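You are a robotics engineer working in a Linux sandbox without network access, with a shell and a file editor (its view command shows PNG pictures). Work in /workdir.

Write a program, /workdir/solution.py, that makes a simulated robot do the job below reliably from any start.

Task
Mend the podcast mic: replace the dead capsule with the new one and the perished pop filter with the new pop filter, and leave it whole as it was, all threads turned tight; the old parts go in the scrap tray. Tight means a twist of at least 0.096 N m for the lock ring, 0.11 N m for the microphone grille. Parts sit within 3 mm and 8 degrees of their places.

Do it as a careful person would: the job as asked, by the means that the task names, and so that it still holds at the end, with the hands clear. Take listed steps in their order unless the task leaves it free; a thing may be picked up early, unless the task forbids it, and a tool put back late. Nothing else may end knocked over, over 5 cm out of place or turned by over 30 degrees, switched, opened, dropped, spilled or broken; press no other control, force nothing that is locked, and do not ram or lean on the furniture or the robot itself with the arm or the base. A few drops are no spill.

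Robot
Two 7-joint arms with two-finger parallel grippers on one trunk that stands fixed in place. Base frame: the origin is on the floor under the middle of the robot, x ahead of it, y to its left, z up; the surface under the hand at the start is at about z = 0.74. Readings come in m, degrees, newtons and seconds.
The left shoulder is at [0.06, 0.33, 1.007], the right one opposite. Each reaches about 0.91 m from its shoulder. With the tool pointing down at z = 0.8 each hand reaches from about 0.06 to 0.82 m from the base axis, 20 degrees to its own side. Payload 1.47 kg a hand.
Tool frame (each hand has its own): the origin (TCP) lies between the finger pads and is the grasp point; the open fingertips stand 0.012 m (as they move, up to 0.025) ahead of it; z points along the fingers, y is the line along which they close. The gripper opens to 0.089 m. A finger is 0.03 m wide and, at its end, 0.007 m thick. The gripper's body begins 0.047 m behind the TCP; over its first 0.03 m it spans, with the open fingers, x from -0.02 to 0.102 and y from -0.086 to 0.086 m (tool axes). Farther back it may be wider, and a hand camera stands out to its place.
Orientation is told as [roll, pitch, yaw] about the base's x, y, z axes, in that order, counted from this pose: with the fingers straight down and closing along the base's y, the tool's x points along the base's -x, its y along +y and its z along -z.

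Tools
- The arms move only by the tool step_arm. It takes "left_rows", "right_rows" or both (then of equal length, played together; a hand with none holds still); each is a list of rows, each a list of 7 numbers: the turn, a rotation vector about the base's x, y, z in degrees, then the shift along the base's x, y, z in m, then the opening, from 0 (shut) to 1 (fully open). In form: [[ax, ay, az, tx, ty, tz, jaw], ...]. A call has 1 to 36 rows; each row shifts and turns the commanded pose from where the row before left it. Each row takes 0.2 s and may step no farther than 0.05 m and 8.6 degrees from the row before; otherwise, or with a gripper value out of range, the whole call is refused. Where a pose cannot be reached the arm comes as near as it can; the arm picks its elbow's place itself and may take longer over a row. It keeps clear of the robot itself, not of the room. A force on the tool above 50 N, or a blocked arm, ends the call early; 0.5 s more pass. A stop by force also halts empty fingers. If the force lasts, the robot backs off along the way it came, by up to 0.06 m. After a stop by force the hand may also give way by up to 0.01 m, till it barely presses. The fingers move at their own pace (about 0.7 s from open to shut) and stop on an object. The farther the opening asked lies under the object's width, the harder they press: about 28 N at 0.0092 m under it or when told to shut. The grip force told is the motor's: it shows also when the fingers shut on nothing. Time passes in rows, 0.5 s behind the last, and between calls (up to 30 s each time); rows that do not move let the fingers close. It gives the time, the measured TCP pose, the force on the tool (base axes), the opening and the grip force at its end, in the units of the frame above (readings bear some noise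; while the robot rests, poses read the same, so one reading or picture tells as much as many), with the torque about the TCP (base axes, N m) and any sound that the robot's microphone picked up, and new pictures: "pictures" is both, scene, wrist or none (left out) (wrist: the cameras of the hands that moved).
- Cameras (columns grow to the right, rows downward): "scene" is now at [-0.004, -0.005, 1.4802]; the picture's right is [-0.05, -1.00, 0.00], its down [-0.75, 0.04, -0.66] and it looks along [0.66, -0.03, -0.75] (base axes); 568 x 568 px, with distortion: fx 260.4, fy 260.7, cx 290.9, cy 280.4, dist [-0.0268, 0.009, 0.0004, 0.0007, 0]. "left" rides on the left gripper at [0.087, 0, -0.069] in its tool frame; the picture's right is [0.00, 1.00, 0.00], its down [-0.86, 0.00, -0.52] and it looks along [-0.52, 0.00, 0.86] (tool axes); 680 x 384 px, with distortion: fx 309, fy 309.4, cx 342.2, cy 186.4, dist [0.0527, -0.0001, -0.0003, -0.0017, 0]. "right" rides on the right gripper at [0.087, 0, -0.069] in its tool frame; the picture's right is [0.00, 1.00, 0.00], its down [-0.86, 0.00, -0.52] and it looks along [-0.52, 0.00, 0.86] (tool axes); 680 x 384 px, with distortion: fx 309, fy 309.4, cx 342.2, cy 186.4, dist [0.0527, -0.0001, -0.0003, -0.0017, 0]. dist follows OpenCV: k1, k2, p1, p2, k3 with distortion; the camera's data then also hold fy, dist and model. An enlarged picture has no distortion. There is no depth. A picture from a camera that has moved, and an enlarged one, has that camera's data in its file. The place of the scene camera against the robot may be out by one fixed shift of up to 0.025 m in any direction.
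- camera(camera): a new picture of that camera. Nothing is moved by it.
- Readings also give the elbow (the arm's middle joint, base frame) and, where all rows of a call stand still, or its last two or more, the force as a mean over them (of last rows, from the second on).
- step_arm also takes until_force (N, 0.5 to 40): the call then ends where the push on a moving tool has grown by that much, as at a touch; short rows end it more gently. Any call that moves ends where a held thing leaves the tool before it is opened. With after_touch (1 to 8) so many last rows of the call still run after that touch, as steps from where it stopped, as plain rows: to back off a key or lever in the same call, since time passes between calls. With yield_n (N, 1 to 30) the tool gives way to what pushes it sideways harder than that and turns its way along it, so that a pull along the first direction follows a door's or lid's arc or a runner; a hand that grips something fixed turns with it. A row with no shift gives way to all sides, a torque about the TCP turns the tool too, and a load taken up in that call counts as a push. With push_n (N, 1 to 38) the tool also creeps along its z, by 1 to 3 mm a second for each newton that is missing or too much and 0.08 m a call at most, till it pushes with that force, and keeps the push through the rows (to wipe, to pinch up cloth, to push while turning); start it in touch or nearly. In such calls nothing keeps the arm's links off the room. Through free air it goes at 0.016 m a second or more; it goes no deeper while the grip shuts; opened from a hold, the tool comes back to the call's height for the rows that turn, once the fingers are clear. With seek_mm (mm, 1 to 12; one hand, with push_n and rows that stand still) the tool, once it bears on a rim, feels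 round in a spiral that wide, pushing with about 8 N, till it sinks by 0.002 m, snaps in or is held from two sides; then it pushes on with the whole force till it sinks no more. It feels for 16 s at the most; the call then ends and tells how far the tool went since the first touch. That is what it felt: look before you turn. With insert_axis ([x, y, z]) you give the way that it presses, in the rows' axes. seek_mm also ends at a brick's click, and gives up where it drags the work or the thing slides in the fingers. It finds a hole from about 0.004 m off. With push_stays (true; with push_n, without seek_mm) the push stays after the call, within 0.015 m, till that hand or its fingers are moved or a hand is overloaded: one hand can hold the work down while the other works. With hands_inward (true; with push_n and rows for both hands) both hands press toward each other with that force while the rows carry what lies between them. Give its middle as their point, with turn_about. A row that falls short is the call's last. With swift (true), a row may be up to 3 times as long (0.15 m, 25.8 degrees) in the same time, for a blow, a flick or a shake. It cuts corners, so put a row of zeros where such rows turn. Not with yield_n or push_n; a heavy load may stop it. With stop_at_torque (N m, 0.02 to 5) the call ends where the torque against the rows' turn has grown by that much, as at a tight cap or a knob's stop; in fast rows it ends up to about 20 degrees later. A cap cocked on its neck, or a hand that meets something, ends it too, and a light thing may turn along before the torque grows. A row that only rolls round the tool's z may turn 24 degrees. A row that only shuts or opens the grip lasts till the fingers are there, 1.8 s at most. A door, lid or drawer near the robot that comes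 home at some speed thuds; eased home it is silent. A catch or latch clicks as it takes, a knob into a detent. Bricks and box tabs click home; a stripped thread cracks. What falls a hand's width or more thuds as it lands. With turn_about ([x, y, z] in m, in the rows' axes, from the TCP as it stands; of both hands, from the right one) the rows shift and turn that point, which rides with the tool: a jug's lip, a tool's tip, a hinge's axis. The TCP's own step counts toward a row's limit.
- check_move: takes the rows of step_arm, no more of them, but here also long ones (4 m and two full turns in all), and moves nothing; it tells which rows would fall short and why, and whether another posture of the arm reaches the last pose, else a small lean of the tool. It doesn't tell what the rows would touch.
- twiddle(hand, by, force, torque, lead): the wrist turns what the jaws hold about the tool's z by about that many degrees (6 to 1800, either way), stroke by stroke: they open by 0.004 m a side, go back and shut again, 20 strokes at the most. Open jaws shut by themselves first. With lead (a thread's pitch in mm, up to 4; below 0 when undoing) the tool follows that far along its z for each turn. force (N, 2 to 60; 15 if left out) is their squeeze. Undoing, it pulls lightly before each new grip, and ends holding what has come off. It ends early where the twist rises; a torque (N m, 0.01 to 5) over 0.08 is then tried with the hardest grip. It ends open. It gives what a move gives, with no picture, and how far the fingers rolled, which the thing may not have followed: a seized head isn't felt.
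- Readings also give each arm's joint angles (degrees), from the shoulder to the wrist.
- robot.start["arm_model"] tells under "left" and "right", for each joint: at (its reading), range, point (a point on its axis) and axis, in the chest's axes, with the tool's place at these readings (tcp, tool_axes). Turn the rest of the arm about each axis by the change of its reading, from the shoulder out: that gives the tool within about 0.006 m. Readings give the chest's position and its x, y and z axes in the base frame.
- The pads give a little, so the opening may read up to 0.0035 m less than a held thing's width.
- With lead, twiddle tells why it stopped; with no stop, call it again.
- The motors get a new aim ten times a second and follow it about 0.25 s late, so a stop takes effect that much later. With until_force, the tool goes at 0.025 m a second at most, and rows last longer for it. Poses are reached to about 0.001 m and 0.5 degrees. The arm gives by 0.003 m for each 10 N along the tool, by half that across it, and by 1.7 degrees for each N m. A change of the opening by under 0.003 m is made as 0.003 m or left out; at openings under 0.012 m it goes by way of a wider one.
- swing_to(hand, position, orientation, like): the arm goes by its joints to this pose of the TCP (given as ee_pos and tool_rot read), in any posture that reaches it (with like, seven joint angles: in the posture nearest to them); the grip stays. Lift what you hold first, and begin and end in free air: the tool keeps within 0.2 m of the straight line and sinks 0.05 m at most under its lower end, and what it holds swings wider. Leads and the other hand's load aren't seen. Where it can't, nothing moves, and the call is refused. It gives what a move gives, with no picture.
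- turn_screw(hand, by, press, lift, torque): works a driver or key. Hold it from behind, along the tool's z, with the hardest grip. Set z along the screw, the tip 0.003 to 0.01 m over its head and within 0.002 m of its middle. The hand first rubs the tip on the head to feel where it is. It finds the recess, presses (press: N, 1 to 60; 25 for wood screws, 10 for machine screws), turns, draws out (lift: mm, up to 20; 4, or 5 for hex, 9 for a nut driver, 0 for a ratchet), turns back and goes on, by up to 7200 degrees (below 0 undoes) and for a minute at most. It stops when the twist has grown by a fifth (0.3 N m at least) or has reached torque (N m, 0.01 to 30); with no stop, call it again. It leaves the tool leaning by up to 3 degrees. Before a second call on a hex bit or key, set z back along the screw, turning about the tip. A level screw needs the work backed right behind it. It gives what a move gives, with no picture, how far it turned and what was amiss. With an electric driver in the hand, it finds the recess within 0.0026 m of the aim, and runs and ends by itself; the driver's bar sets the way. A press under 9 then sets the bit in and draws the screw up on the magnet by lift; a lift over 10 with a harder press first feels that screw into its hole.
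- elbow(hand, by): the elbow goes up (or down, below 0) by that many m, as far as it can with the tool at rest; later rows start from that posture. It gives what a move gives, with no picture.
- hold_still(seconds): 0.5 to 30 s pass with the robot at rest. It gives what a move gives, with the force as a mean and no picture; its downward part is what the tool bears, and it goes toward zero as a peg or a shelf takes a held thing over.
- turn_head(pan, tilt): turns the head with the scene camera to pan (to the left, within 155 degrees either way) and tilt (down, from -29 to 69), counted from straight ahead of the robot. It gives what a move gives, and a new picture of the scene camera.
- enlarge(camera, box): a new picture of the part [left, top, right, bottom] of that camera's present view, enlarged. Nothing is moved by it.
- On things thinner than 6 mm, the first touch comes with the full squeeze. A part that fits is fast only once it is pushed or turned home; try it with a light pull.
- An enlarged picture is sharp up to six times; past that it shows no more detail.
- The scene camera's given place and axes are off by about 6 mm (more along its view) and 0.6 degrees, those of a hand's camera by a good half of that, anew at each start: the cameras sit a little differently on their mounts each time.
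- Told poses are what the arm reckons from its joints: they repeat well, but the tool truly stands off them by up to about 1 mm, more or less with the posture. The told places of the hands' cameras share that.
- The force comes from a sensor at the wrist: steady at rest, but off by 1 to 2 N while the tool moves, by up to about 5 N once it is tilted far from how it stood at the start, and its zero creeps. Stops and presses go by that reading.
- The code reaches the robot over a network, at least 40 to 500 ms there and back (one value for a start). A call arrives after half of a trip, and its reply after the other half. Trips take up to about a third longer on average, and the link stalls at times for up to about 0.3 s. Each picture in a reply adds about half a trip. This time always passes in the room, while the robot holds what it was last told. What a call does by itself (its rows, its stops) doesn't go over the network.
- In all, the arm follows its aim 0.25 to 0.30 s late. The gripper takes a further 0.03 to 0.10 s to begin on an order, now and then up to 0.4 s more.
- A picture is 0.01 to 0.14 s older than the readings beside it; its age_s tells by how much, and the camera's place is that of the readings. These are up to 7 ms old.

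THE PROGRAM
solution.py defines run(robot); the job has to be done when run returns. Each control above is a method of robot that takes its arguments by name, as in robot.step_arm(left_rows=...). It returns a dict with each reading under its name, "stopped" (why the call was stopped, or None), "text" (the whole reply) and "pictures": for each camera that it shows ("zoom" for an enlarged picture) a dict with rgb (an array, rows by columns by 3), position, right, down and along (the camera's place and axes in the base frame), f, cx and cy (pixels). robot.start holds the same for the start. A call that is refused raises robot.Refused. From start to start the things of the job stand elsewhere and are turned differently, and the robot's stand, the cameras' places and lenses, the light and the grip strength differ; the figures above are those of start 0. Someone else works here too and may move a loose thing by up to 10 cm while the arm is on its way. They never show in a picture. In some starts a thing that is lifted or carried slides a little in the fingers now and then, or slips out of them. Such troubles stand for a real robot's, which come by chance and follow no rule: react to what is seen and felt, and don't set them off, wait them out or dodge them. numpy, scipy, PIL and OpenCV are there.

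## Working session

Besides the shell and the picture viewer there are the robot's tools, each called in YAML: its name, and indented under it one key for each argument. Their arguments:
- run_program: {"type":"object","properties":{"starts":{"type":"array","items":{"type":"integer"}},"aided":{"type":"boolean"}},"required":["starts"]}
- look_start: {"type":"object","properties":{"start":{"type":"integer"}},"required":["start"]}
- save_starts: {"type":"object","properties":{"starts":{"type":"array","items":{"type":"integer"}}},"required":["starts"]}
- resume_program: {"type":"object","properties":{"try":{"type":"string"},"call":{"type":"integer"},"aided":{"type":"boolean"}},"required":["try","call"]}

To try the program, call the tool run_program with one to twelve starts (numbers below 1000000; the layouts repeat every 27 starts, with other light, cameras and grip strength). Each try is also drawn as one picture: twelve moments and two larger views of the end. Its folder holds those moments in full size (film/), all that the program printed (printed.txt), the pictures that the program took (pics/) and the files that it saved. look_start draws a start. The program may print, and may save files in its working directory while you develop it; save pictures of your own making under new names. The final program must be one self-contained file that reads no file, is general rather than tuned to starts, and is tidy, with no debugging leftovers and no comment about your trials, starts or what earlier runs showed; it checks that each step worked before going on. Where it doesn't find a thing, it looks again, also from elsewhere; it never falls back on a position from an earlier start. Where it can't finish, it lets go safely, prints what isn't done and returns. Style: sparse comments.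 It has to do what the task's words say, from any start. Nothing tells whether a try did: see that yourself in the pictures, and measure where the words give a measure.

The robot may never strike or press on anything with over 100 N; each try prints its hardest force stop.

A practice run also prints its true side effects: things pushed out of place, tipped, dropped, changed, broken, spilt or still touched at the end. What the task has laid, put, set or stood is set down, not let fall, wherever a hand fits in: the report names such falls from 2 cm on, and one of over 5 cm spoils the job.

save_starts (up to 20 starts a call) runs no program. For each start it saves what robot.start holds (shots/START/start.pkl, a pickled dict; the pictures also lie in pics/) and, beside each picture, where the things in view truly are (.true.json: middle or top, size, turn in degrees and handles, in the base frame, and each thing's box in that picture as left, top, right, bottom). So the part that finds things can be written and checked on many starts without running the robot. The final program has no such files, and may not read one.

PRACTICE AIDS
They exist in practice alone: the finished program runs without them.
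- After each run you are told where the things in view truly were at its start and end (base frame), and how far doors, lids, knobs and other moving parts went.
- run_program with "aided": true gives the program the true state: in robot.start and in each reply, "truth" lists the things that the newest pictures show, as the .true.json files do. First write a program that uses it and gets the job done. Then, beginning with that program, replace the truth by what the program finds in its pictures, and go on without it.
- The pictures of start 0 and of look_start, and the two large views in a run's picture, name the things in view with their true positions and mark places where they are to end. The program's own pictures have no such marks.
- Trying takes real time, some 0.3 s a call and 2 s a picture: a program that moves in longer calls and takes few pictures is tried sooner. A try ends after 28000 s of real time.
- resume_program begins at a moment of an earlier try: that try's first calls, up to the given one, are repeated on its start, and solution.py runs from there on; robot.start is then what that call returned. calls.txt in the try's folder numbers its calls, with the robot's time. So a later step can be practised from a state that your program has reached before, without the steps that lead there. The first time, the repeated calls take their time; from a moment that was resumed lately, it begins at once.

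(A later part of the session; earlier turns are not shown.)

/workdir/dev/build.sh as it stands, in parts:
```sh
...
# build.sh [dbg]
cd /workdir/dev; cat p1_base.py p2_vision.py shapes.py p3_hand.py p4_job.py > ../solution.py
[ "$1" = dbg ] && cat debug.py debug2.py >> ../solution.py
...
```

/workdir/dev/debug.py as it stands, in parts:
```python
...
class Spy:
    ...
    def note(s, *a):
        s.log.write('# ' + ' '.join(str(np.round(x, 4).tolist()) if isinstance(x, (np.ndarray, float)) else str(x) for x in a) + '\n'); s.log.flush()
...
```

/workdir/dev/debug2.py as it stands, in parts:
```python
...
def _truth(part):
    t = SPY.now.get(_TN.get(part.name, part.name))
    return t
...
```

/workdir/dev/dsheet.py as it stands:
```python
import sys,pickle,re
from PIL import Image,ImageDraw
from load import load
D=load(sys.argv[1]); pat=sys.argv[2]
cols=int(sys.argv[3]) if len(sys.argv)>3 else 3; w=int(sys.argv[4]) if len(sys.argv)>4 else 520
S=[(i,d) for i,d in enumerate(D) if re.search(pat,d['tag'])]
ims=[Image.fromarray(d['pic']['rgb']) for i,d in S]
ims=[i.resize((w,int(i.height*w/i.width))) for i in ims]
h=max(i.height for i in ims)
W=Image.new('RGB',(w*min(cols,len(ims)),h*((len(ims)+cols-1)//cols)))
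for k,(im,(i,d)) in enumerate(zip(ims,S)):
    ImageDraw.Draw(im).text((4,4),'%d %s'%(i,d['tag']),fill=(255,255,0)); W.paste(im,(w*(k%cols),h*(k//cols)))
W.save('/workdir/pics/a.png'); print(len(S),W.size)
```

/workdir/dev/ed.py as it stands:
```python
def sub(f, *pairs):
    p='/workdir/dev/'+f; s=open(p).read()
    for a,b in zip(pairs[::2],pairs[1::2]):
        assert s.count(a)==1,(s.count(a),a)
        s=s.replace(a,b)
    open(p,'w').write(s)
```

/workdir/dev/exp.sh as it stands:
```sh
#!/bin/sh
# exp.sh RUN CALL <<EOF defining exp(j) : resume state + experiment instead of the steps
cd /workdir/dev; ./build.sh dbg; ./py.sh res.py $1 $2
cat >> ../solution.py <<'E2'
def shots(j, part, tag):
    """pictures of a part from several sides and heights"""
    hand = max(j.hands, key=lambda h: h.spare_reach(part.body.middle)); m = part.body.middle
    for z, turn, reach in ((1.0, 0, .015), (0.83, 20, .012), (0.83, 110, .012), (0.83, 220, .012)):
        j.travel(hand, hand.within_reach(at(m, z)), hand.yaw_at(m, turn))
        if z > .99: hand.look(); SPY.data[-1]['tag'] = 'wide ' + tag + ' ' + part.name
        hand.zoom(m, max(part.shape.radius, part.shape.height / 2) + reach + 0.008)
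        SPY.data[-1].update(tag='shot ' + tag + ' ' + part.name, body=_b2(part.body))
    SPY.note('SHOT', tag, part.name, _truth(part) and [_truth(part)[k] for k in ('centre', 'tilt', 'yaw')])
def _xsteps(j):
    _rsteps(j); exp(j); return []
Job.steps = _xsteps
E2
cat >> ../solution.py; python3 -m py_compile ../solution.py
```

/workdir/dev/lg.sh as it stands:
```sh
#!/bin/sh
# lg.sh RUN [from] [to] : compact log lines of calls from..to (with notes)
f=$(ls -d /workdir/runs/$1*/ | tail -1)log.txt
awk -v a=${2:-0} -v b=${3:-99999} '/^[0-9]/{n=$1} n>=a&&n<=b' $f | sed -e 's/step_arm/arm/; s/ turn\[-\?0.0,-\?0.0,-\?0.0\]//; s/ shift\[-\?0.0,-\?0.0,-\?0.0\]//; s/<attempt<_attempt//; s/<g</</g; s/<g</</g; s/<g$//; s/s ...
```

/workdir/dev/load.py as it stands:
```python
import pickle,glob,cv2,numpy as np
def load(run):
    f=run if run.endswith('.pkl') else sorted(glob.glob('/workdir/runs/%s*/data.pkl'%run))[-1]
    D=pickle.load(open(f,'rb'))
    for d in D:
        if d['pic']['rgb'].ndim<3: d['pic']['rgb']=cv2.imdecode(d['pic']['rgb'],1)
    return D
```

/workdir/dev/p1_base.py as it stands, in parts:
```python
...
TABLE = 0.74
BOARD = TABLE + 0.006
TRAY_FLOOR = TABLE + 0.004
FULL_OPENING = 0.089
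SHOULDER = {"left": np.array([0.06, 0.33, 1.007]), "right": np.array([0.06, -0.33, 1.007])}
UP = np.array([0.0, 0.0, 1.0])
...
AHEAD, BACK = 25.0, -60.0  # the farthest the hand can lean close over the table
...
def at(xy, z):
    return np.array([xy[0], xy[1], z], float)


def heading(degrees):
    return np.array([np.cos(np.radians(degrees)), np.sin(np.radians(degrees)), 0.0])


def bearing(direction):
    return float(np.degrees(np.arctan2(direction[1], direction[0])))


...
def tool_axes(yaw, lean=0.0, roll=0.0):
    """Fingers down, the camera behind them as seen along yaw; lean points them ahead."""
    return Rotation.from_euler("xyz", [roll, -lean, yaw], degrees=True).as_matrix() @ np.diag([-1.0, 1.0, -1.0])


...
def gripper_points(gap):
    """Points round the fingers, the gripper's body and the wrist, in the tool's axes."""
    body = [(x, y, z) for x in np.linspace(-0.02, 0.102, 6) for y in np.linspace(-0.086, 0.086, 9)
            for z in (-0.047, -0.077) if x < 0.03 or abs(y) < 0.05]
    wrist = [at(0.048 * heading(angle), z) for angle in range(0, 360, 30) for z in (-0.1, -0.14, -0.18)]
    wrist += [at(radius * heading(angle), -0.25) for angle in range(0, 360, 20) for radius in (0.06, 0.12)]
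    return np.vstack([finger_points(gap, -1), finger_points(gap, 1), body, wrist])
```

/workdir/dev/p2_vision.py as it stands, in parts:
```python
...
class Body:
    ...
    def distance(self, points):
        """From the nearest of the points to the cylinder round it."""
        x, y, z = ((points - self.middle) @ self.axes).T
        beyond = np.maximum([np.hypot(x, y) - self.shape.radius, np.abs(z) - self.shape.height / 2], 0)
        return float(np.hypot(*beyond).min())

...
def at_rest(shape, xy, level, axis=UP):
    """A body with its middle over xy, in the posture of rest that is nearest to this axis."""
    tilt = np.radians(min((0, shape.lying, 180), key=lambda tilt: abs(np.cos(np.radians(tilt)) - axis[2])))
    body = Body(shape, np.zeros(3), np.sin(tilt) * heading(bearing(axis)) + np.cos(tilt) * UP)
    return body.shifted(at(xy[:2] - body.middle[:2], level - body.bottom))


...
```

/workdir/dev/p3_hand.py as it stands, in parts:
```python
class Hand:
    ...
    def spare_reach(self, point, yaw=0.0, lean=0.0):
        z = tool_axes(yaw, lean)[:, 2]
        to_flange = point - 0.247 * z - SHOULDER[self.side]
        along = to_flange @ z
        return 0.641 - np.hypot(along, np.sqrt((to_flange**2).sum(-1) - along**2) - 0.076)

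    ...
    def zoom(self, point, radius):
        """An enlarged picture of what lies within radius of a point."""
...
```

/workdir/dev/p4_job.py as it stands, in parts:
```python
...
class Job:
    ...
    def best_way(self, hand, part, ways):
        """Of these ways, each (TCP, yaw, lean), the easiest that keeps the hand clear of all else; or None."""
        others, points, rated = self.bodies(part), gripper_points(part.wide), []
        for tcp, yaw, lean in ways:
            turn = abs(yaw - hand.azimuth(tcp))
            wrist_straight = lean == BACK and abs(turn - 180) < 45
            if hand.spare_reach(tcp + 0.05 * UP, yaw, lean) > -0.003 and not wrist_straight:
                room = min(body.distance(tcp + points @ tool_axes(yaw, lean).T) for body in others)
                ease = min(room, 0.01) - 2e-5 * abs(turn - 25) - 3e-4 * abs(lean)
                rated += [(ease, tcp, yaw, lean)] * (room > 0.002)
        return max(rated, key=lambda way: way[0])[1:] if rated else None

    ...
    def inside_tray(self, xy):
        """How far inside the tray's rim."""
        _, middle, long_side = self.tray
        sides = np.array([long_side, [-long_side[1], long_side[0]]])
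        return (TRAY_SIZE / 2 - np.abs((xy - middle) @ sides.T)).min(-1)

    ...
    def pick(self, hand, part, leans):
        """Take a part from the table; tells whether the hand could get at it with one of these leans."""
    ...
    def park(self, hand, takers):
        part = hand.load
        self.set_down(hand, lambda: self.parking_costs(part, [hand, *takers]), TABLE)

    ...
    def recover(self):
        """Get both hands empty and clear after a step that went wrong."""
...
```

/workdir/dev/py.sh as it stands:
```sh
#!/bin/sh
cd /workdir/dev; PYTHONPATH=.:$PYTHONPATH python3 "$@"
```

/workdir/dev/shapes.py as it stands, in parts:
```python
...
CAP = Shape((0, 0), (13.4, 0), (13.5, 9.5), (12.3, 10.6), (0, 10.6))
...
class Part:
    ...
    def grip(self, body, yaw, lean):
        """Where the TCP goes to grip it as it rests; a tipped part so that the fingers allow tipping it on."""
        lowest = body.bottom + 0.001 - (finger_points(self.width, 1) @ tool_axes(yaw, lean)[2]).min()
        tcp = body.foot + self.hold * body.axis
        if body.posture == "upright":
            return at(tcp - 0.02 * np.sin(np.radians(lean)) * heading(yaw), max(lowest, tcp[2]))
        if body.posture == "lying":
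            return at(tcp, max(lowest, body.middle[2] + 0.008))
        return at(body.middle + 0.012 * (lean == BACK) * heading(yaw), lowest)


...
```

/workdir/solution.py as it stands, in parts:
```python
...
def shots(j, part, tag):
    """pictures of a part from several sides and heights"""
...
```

View /workdir/pics/a.png

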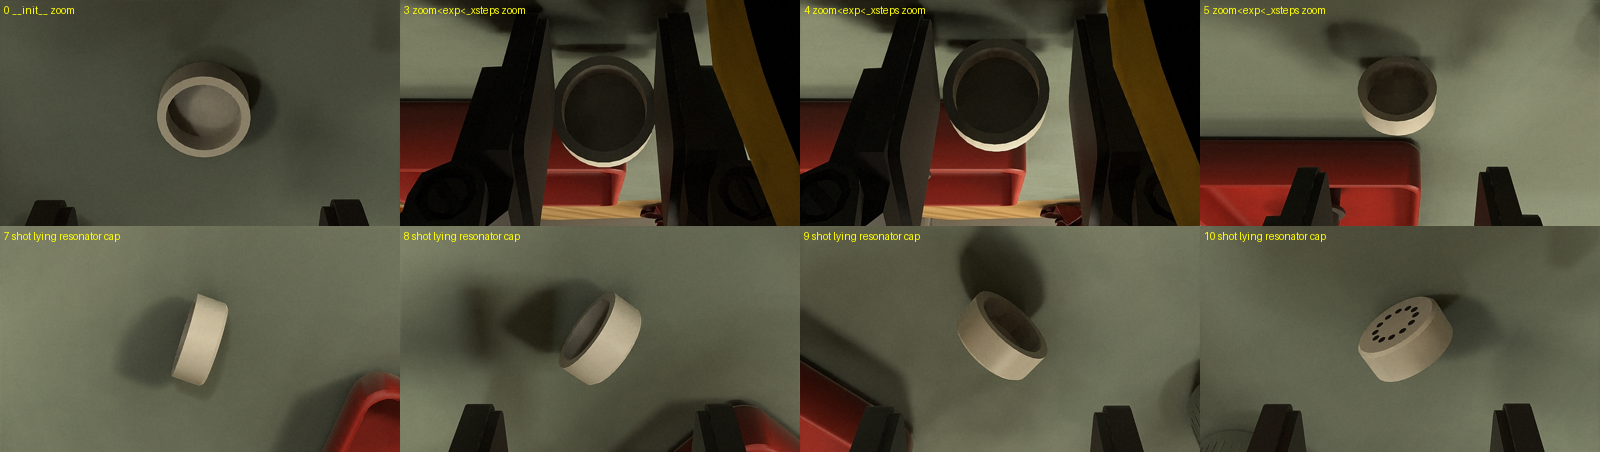

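```bash
cd /workdir/dev; cat > /tmp/e.py <<'EOF'
from ed import sub
sub('p1_base.py', '''    wrist = [at(0.048 * heading(angle), z) for angle in range(0, 360, 30) for z in (-0.1, -0.14, -0.18)]
    wrist += [at(radius * heading(angle), -0.25) for angle in range(0, 360, 20) for radius in (0.06, 0.12)]
''', '''    rings = [(0.05, -0.07), (0.05, -0.1), (0.05, -0.14), (0.05, -0.18), (0.06, -0.25), (0.12, -0.25)]
    wrist = [at(radius * heading(angle), z) for angle in range(0, 360, 20) for radius, z in rings]
''', 'TRAY_FLOOR = TABLE + 0.004\n', 'TRAY_FLOOR, TRAY_RIM = TABLE + 0.004, TABLE + 0.025\n')
sub('p4_job.py', '''                room = min(body.distance(tcp + points @ tool_axes(yaw, lean).T) for body in others)
''', '''                there = tcp + points @ tool_axes(yaw, lean).T
                room = min(body.distance(there) for body in others)
                if self.tray:
                    room = min(room, np.maximum(abs(self.inside_tray(there[:, :2])) - 0.006, there[:, 2] - TRAY_RIM).min())
''')
EOF
./py.sh /tmp/e.py; tail -2 ../runs/054_start11/calls.txt
./exp.sh 049_start11 217 <<'EOF'
def tsight(j, hand, part, reach=0.012, known=True):
    hand.zoom(part.body.middle, max(part.shape.radius, part.shape.height / 2) + reach + 0.008)
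    t = _truth(part)
    if t: part.body = at_rest(part.shape, np.array(t['centre']), part.body.bottom, part.body.axis)
    SPY.note('TSIGHT', part.name, part.body.posture, round(bearing(part.body.axis)), t and (t['centre'], t['tilt'], t['yaw']))
    return True
def tip(j, part, leans):
    for hand in sorted(j.hands, key=lambda h: -h.spare_reach(part.body.middle)):
        if j.pick(hand, part, leans):
            if not hand.load: j.pick(hand, part, leans)
            j.park(hand, []); return
    print('no way', part.name)
def exp(j):
    j.left.resting = False; j.right.resting = True
    j.cap.body = at_rest(CAP, np.array([0.543, 0.162]), TABLE, heading(66))
    Job.sight = tsight
    tip(j, j.cap, (AHEAD,))
    for part, n in ((j.lock, 2), (j.new_filter, 2), (j.new_capsule, 1), (j.grille, 1), (j.foam, 1)):
        SPY.note('====', part.name)
        try:
            part.body = at_rest(part.shape, part.body.middle, part.body.bottom, -UP)
            tip(j, part, (BACK,))
            shots(j, part, 'lying')
            if n > 1:
                tip(j, part, (AHEAD,))
                shots(j, part, 'flipped')
        except Trouble as e:
            print(part.name, e); j.recover()
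EOF
```

```text
314 568.5 s step_arm
315 571.5 s step_arm
1425 ../solution.py
('put_on', ['new capsule'])
```

resume_program:
  try: "054_start11"
  call: 313
  aided: true

```text
start 11: the program ran to its end; ended at 567 s after 2 calls; force stops 0; side effects: none; picture: runs/055_start11/film.png
truly, at the start (base frame, m): podcast mic middle [0.591, 0.016, 0.795], turned -119.0 degrees; new capsule middle [0.608, -0.216, 0.765], turned 121.0 degrees; new pop filter middle [0.549, -0.224, 0.755], turned 132.0 degrees; foam windshield middle [0.591, 0.016, 0.875], turned -119.0 degrees; microphone grille middle [0.591, 0.016, 0.86], turned -119.0 degrees; scrap top [0.642, 0.258, 0.744], turned -115.0 degrees; scrap tray middle [0.642, 0.258, 0.752], turned -115.0 degrees
truly, at the end (base frame, m): podcast mic middle [0.591, 0.016, 0.795], turned -119.0 degrees; new capsule middle [0.608, -0.216, 0.765], turned 121.0 degrees; damping ring middle [0.444, -0.123, 0.744], turned -113.0 degrees; resonator cap middle [0.543, 0.162, 0.754], turned -24.0 degrees; new pop filter middle [0.549, -0.224, 0.755], turned 132.0 degrees; foam windshield middle [0.463, 0.077, 0.768], turned -118.0 degrees; lock ring middle [0.454, 0.174, 0.75], turned 23.0 degrees; microphone grille middle [0.462, -0.039, 0.773], turned 11.0 degrees; dead capsule middle [0.628, 0.24, 0.763], turned -103.0 degrees; perished pop filter middle [0.661, 0.276, 0.753], turned -99.0 degrees; scrap top [0.643, 0.258, 0.744], turned -115.0 degrees; scrap tray middle [0.643, 0.258, 0.752], turned -115.0 degrees; spares board middle [0.617, -0.292, 0.745], turned -71.0 degrees; microphone leaflet middle [0.923, -0.04, 0.873], turned -89.0 degrees
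no way resonator cap
Traceback (most recent call last):
  File "solution.py", line 1364, in run
    _run(SPY)
    ~~~~^^^^^
  File "solution.py", line 1299, in run
    steps = job.steps()
  File "solution.py", line 1452, in _xsteps
    _rsteps(j); exp(j); return []
                ~~~^^^
  File "solution.py", line 1475, in exp
    tip(j, part, (BACK,))
    ~~~^^^^^^^^^^^^^^^^^^
  File "solution.py", line 1462, in tip
    if j.pick(hand, part, leans):
       ~~~~~~^^^^^^^^^^^^^^^^^^^
  File "solution.py", line 1000, in pick
    way = self.way_in(hand, part, part.body, leans)
  File "solution.py", line 878, in way_in
    return self.best_way(hand, part, ways)
           ~~~~~~~~~~~~~^^^^^^^^^^^^^^^^^^
  File "solution.py", line 865, in best_way
    rated += [(ease, tcp, yaw, lean)] * (room > 0.002)
             ~~~~~~~~~~~~~~~~~~~~~~~~~^~~~~~~~~~~~~~~~
TypeError: can't multiply sequence by non-int of type 'numpy.bool'

t 566 calls 3 cpu 0
```

```bash
cd /workdir/dev; cat > /tmp/e.py <<'EOF'
from ed import sub
sub('p4_job.py', '''                ease = min(room, 0.01) - 2e-5 * abs(turn - 25) - 3e-4 * abs(lean)
                rated += [(ease, tcp, yaw, lean)] * (room > 0.002)
''', '''                if room > 0.002:
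                    rated.append((min(room, 0.01) - 2e-5 * abs(turn - 25) - 3e-4 * abs(lean), tcp, yaw, lean))
''')
EOF
./py.sh /tmp/e.py; cat > /tmp/x.py <<'EOF'
def tsight(j, hand, part, reach=0.012, known=True):
    hand.zoom(part.body.middle, max(part.shape.radius, part.shape.height / 2) + reach + 0.008)
    t = _truth(part)
    if t: part.body = at_rest(part.shape, np.array(t['centre']), part.body.bottom, part.body.axis)
    SPY.note('TSIGHT', part.name, part.body.posture, round(bearing(part.body.axis)), t and (t['centre'], t['tilt'], t['yaw']))
    return True
def tip(j, part, leans):
    for hand in sorted(j.hands, key=lambda h: -h.spare_reach(part.body.middle)):
        if j.pick(hand, part, leans):
            if not hand.load: j.pick(hand, part, leans)
            j.park(hand, []); return
    print('no way', part.name)
    if leans != (0.0,):
        tip(j, part, (0.0,)); tip(j, part, leans)
def exp(j):
    j.left.resting = False; j.right.resting = True
    j.cap.body = at_rest(CAP, np.array([0.543, 0.162]), TABLE, heading(66))
    Job.sight = tsight
    tip(j, j.cap, (AHEAD,))
    for part, n in ((j.lock, 2), (j.new_filter, 2), (j.new_capsule, 1), (j.grille, 1), (j.foam, 1)):
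        SPY.note('====', part.name)
        try:
            part.body = at_rest(part.shape, part.body.middle, part.body.bottom, -UP)
            tip(j, part, (BACK,))
            shots(j, part, 'lying')
            if n > 1:
                tip(j, part, (AHEAD,))
                shots(j, part, 'flipped')
        except Trouble as e:
            print(part.name, e); j.recover()
EOF
./exp.sh 049_start11 217 < /tmp/x.py
```

```text
1425 ../solution.py
('put_on', ['new capsule'])
```

resume_program:
  try: "054_start11"
  call: 313
  aided: true

```text
start 11: the program ran to its end; ended at 579 s after 10 calls; force stops 0; side effects: none; picture: runs/056_start11/film.png
truly, at the start (base frame, m): podcast mic middle [0.591, 0.016, 0.795], turned -119.0 degrees; new capsule middle [0.608, -0.216, 0.765], turned 121.0 degrees; new pop filter middle [0.549, -0.224, 0.755], turned 132.0 degrees; foam windshield middle [0.591, 0.016, 0.875], turned -119.0 degrees; microphone grille middle [0.591, 0.016, 0.86], turned -119.0 degrees; scrap top [0.642, 0.258, 0.744], turned -115.0 degrees; scrap tray middle [0.642, 0.258, 0.752], turned -115.0 degrees
truly, at the end (base frame, m): podcast mic middle [0.591, 0.016, 0.795], turned -119.0 degrees; new capsule middle [0.608, -0.216, 0.765], turned 121.0 degrees; damping ring middle [0.444, -0.123, 0.744], turned -113.0 degrees; resonator cap middle [0.543, 0.161, 0.753], turned -24.0 degrees; new pop filter middle [0.549, -0.224, 0.755], turned 132.0 degrees; foam windshield middle [0.463, 0.077, 0.768], turned -118.0 degrees; lock ring middle [0.454, 0.174, 0.75], turned 23.0 degrees; microphone grille middle [0.462, -0.039, 0.773], turned 11.0 degrees; perished pop filter middle [0.661, 0.276, 0.753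], turned -99.0 degrees; scrap tray middle [0.643, 0.258, 0.752], turned -115.0 degrees; spares board middle [0.617, -0.292, 0.745], turned -71.0 degrees; microphone leaflet middle [0.923, -0.04, 0.873], turned -89.0 degrees; amplifier chassis middle [0.65, 0.37, 0.409], turned -90.0 degrees; valve stand middle [0.65, 0.05, 0.359], turned -90.0 degrees
no way resonator cap
Traceback (most recent call last):
  File "solution.py", line 1364, in run
    _run(SPY)
    ~~~~^^^^^
  File "solution.py", line 1299, in run
    steps = job.steps()
  File "solution.py", line 1452, in _xsteps
    _rsteps(j); exp(j); return []
                ~~~^^^
  File "solution.py", line 1472, in exp
    tip(j, j.cap, (AHEAD,))
    ~~~^^^^^^^^^^^^^^^^^^^^
  File "solution.py", line 1467, in tip
    tip(j, part, (0.0,)); tip(j, part, leans)
    ~~~^^^^^^^^^^^^^^^^^
  File "solution.py", line 1462, in tip
    if j.pick(hand, part, leans):
       ~~~~~~^^^^^^^^^^^^^^^^^^^
  File "solution.py", line 1018, in pick
    self.close_on(hand, part)
    ~~~~~~~~~~~~~^^^^^^^^^^^^
  File "solution.py", line 996, in close_on
    raise Trouble(f"the fingers did not get hold of the {part.name}")
<run_path>.Trouble: the fingers did not get hold of the resonator cap

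t 579 calls 11 cpu 0
```

```bash
cd /workdir/dev; W=240 ./lg.sh 056_start11 3 12 | head -14; ./py.sh dsheet.py 056_start11 'zoom' 4 400
```

```text
3 569.0 arm L n8 turn[-0.1,0.1,-152.3] jaw0.0430 -> p[0.5427,0.1618,0.8867] r[0.0,0.0,63.4] F[-0.2,-0.3,-0.1] M[0.02,-0.05,-0.02] gap0.0424 g0.1 j[37,14,-19,115,5,52,-101] @move<go<fly<travel<pick<tip
4 570.0 arm L n1 turn[0.0,0.0,2.3] shift[8.5,19.0,0.2] jaw0.0430 -> p[0.5512,0.181,0.887] r[0.0,0.0,65.8] F[-0.3,-0.6,0.0] M[0.08,-0.06,-0.01] gap0.0424 g0.0 j[35,14,-20,114,6,53,-102] @move<go<fly<travel<pick<tip
5 571.2 arm L n2 shift[0.1,0.0,-50.2] jaw0.0430 -> p[0.5518,0.1813,0.8371] r[0.0,-0.1,65.9] F[0.0,-0.6,-0.2] M[0.08,-0.02,-0.01] gap0.0424 g0.0 j[37,19,-21,117,9,46,-104] @move<go<fly<travel<pick<tip
6 573.3 arm L n3 shift[-0.1,0.0,-21.2] jaw0.0430 until_force=6 -> p[0.5515,0.1816,0.8162] r[-0.1,-0.1,65.8] F[0.0,-0.5,0.0] M[0.06,-0.02,-0.02] gap0.0424 g0.0 j[36,21,-20,118,10,43,-105] @move<go<fly<travel<pick<tip
7 573.3 enlarge L box=[205,87,462,232] pic2 @zoom<tsight<pick<tip<tip<exp
# TSIGHT resonator cap lying 66 ([0.543, 0.162, 0.754], 90, -24.0)
8 577.1 arm L n12 shift[0.0,-0.1,-50.1] jaw0.0430 until_force=5 -> p[0.5515,0.181,0.7658] r[-0.1,-0.1,65.8] F[-0.2,-0.6,-0.1] M[0.08,-0.04,-0.02] gap0.0424 g0.0 j[34,27,-17,118,13,36,-106] @move<lower<pick<tip<tip<exp
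9 577.1 enlarge L box=[190,151,470,310] pic3 @zoom<tsight<pick<tip<tip<exp
# TSIGHT resonator cap lying 66 ([0.543, 0.162, 0.754], 90, -24.0)
10 578.9 arm L n1 jaw0.0210 -> p[0.5521,0.1809,0.767] r[-0.2,-0.1,65.9] F[1.1,-1.1,2.0] M[0.04,-0.07,-0.01] gap0.0208 g1.0 j[34,27,-17,118,13,36,-106] @jaws<close_on<pick<tip<tip<exp
# Traceback (most recent call last):
  File "solution.py", line 1364, in run
    _run(SPY)
    ~~~~^^^^^
2 (800, 226)
```

View /workdir/pics/a.png

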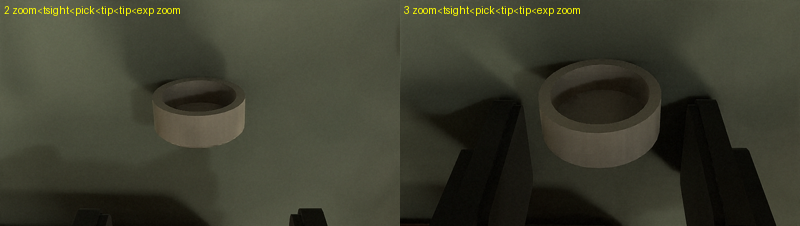

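```bash
cd /workdir/dev; cat > /tmp/e.py <<'EOF'
from ed import sub
sub('shapes.py', '''            return at(tcp, max(lowest''', '''            return at(tcp - 0.012 * (lean == 0) * body.axis, max(lowest''')
EOF
./py.sh /tmp/e.py; ./exp.sh 049_start11 217 < /tmp/x.py
```

```text
1425 ../solution.py
('put_on', ['new capsule'])
```

resume_program:
  try: "054_start11"
  call: 313
  aided: true

```text
start 11: the program ran to its end; ended at 1231 s after 398 calls; force stops 0; side effects: none; picture: runs/057_start11/film.png
truly, at the start (base frame, m): podcast mic middle [0.591, 0.016, 0.795], turned -119.0 degrees; new capsule middle [0.608, -0.216, 0.765], turned 121.0 degrees; new pop filter middle [0.549, -0.224, 0.755], turned 132.0 degrees; foam windshield middle [0.591, 0.016, 0.875], turned -119.0 degrees; microphone grille middle [0.591, 0.016, 0.86], turned -119.0 degrees; scrap top [0.642, 0.258, 0.744], turned -115.0 degrees; scrap tray middle [0.642, 0.258, 0.752], turned -115.0 degrees
truly, at the end (base frame, m): podcast mic middle [0.591, 0.016, 0.795], turned -119.0 degrees; new capsule middle [0.431, -0.207, 0.753], turned 38.0 degrees; damping ring middle [0.444, -0.123, 0.744], turned -113.0 degrees; resonator cap middle [0.518, -0.104, 0.745], turned -121.0 degrees; new pop filter middle [0.453, 0.174, 0.749], turned 55.0 degrees; foam windshield middle [0.461, 0.07, 0.769], turned 102.0 degrees; lock ring middle [0.534, 0.143, 0.75], turned 178.0 degrees; microphone grille middle [0.459, -0.03, 0.763], turned 62.0 degrees; dead capsule middle [0.628, 0.24, 0.763], turned -103.0 degrees; perished pop filter middle [0.661, 0.276, 0.753], turned -99.0 degrees; scrap top [0.643, 0.258, 0.744], turned -115.0 degrees; spares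 board middle [0.617, -0.292, 0.745], turned -71.0 degrees; scrap tray middle [0.643, 0.258, 0.752], turned -115.0 degrees
no way resonator cap
The mic is mended.
t 1230 calls 399 cpu 12
```

```bash
cd /workdir/dev; grep '^#' ../runs/057_start11/log.txt | cut -c1-150; ./py.sh dsheet.py 057_start11 '^shot' 6 330
```

```text
# TSIGHT resonator cap lying 66 ([0.543, 0.162, 0.754], 90, -24.0)
# TSIGHT resonator cap lying 66 ([0.543, 0.162, 0.754], 90, -24.0)
# TSIGHT resonator cap lying 4 ([0.534, 0.145, 0.754], 90, -86.0)
# TSIGHT resonator cap lying 4 ([0.534, 0.145, 0.754], 90, -86.0)
# TSIGHT resonator cap lying 4 ([0.534, 0.145, 0.754], 90, -86.0)
# TSIGHT resonator cap upright 0 ([0.518, -0.104, 0.745], 0, -121.0)
# ==== lock ring
# TSIGHT lock ring flipped -180 ([0.454, 0.174, 0.75], 0, 23.0)
# TSIGHT lock ring flipped -180 ([0.454, 0.174, 0.75], 0, 23.0)
# TSIGHT lock ring lying 144 ([0.535, 0.146, 0.758], 90, 54.0)
# SHOT lying lock ring [[0.535, 0.146, 0.758], 90, 54.0]
# TSIGHT lock ring lying 144 ([0.535, 0.146, 0.758], 90, 54.0)
# TSIGHT lock ring lying 144 ([0.536, 0.147, 0.757], 90, 53.0)
# TSIGHT lock ring upright 0 ([0.534, 0.143, 0.75], 180, 178.0)
# SHOT flipped lock ring [[0.534, 0.143, 0.75], 180, 178.0]
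# ==== new pop filter
# TSIGHT new pop filter flipped -180 ([0.549, -0.224, 0.755], 0, 132.0)
# TSIGHT new pop filter flipped -180 ([0.549, -0.224, 0.755], 0, 132.0)
# TSIGHT new pop filter lying -13 ([0.452, 0.176, 0.758], 90, -103.0)
# SHOT lying new pop filter [[0.452, 0.176, 0.758], 90, -103.0]
# TSIGHT new pop filter lying -13 ([0.452, 0.176, 0.758], 90, -103.0)
# TSIGHT new pop filter lying -13 ([0.452, 0.176, 0.758], 90, -103.0)
# TSIGHT new pop filter upright 0 ([0.453, 0.174, 0.749], 180, 55.0)
# SHOT flipped new pop filter [[0.453, 0.174, 0.749], 180, 55.0]
# ==== new capsule
# TSIGHT new capsule flipped -180 ([0.608, -0.216, 0.765], 0, 121.0)
# TSIGHT new capsule flipped -180 ([0.608, -0.216, 0.765], 0, 121.0)
# TSIGHT new capsule lying -7 ([0.431, -0.207, 0.753], 99, 38.0)
# SHOT lying new capsule [[0.431, -0.207, 0.753], 99, 38.0]
# ==== grille
# TSIGHT grille flipped -180 ([0.462, -0.039, 0.773], 0, 11.0)
# TSIGHT grille flipped -180 ([0.462, -0.039, 0.773], 0, 11.0)
# TSIGHT grille lying -28 ([0.459, -0.03, 0.763], 90, 62.0)
# SHOT lying grille [[0.459, -0.03, 0.763], 90, 62.0]
# ==== foam windshield
# TSIGHT foam windshield flipped -180 ([0.463, 0.077, 0.768], 0, -118.0)
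# TSIGHT foam windshield flipped -180 ([0.463, 0.077, 0.768], 0, -118.0)
# TSIGHT foam windshield lying 12 ([0.461, 0.07, 0.769], 90, 102.0)
# SHOT lying foam windshield [[0.461, 0.07, 0.769], 90, 102.0]
28 (1980, 930)
```

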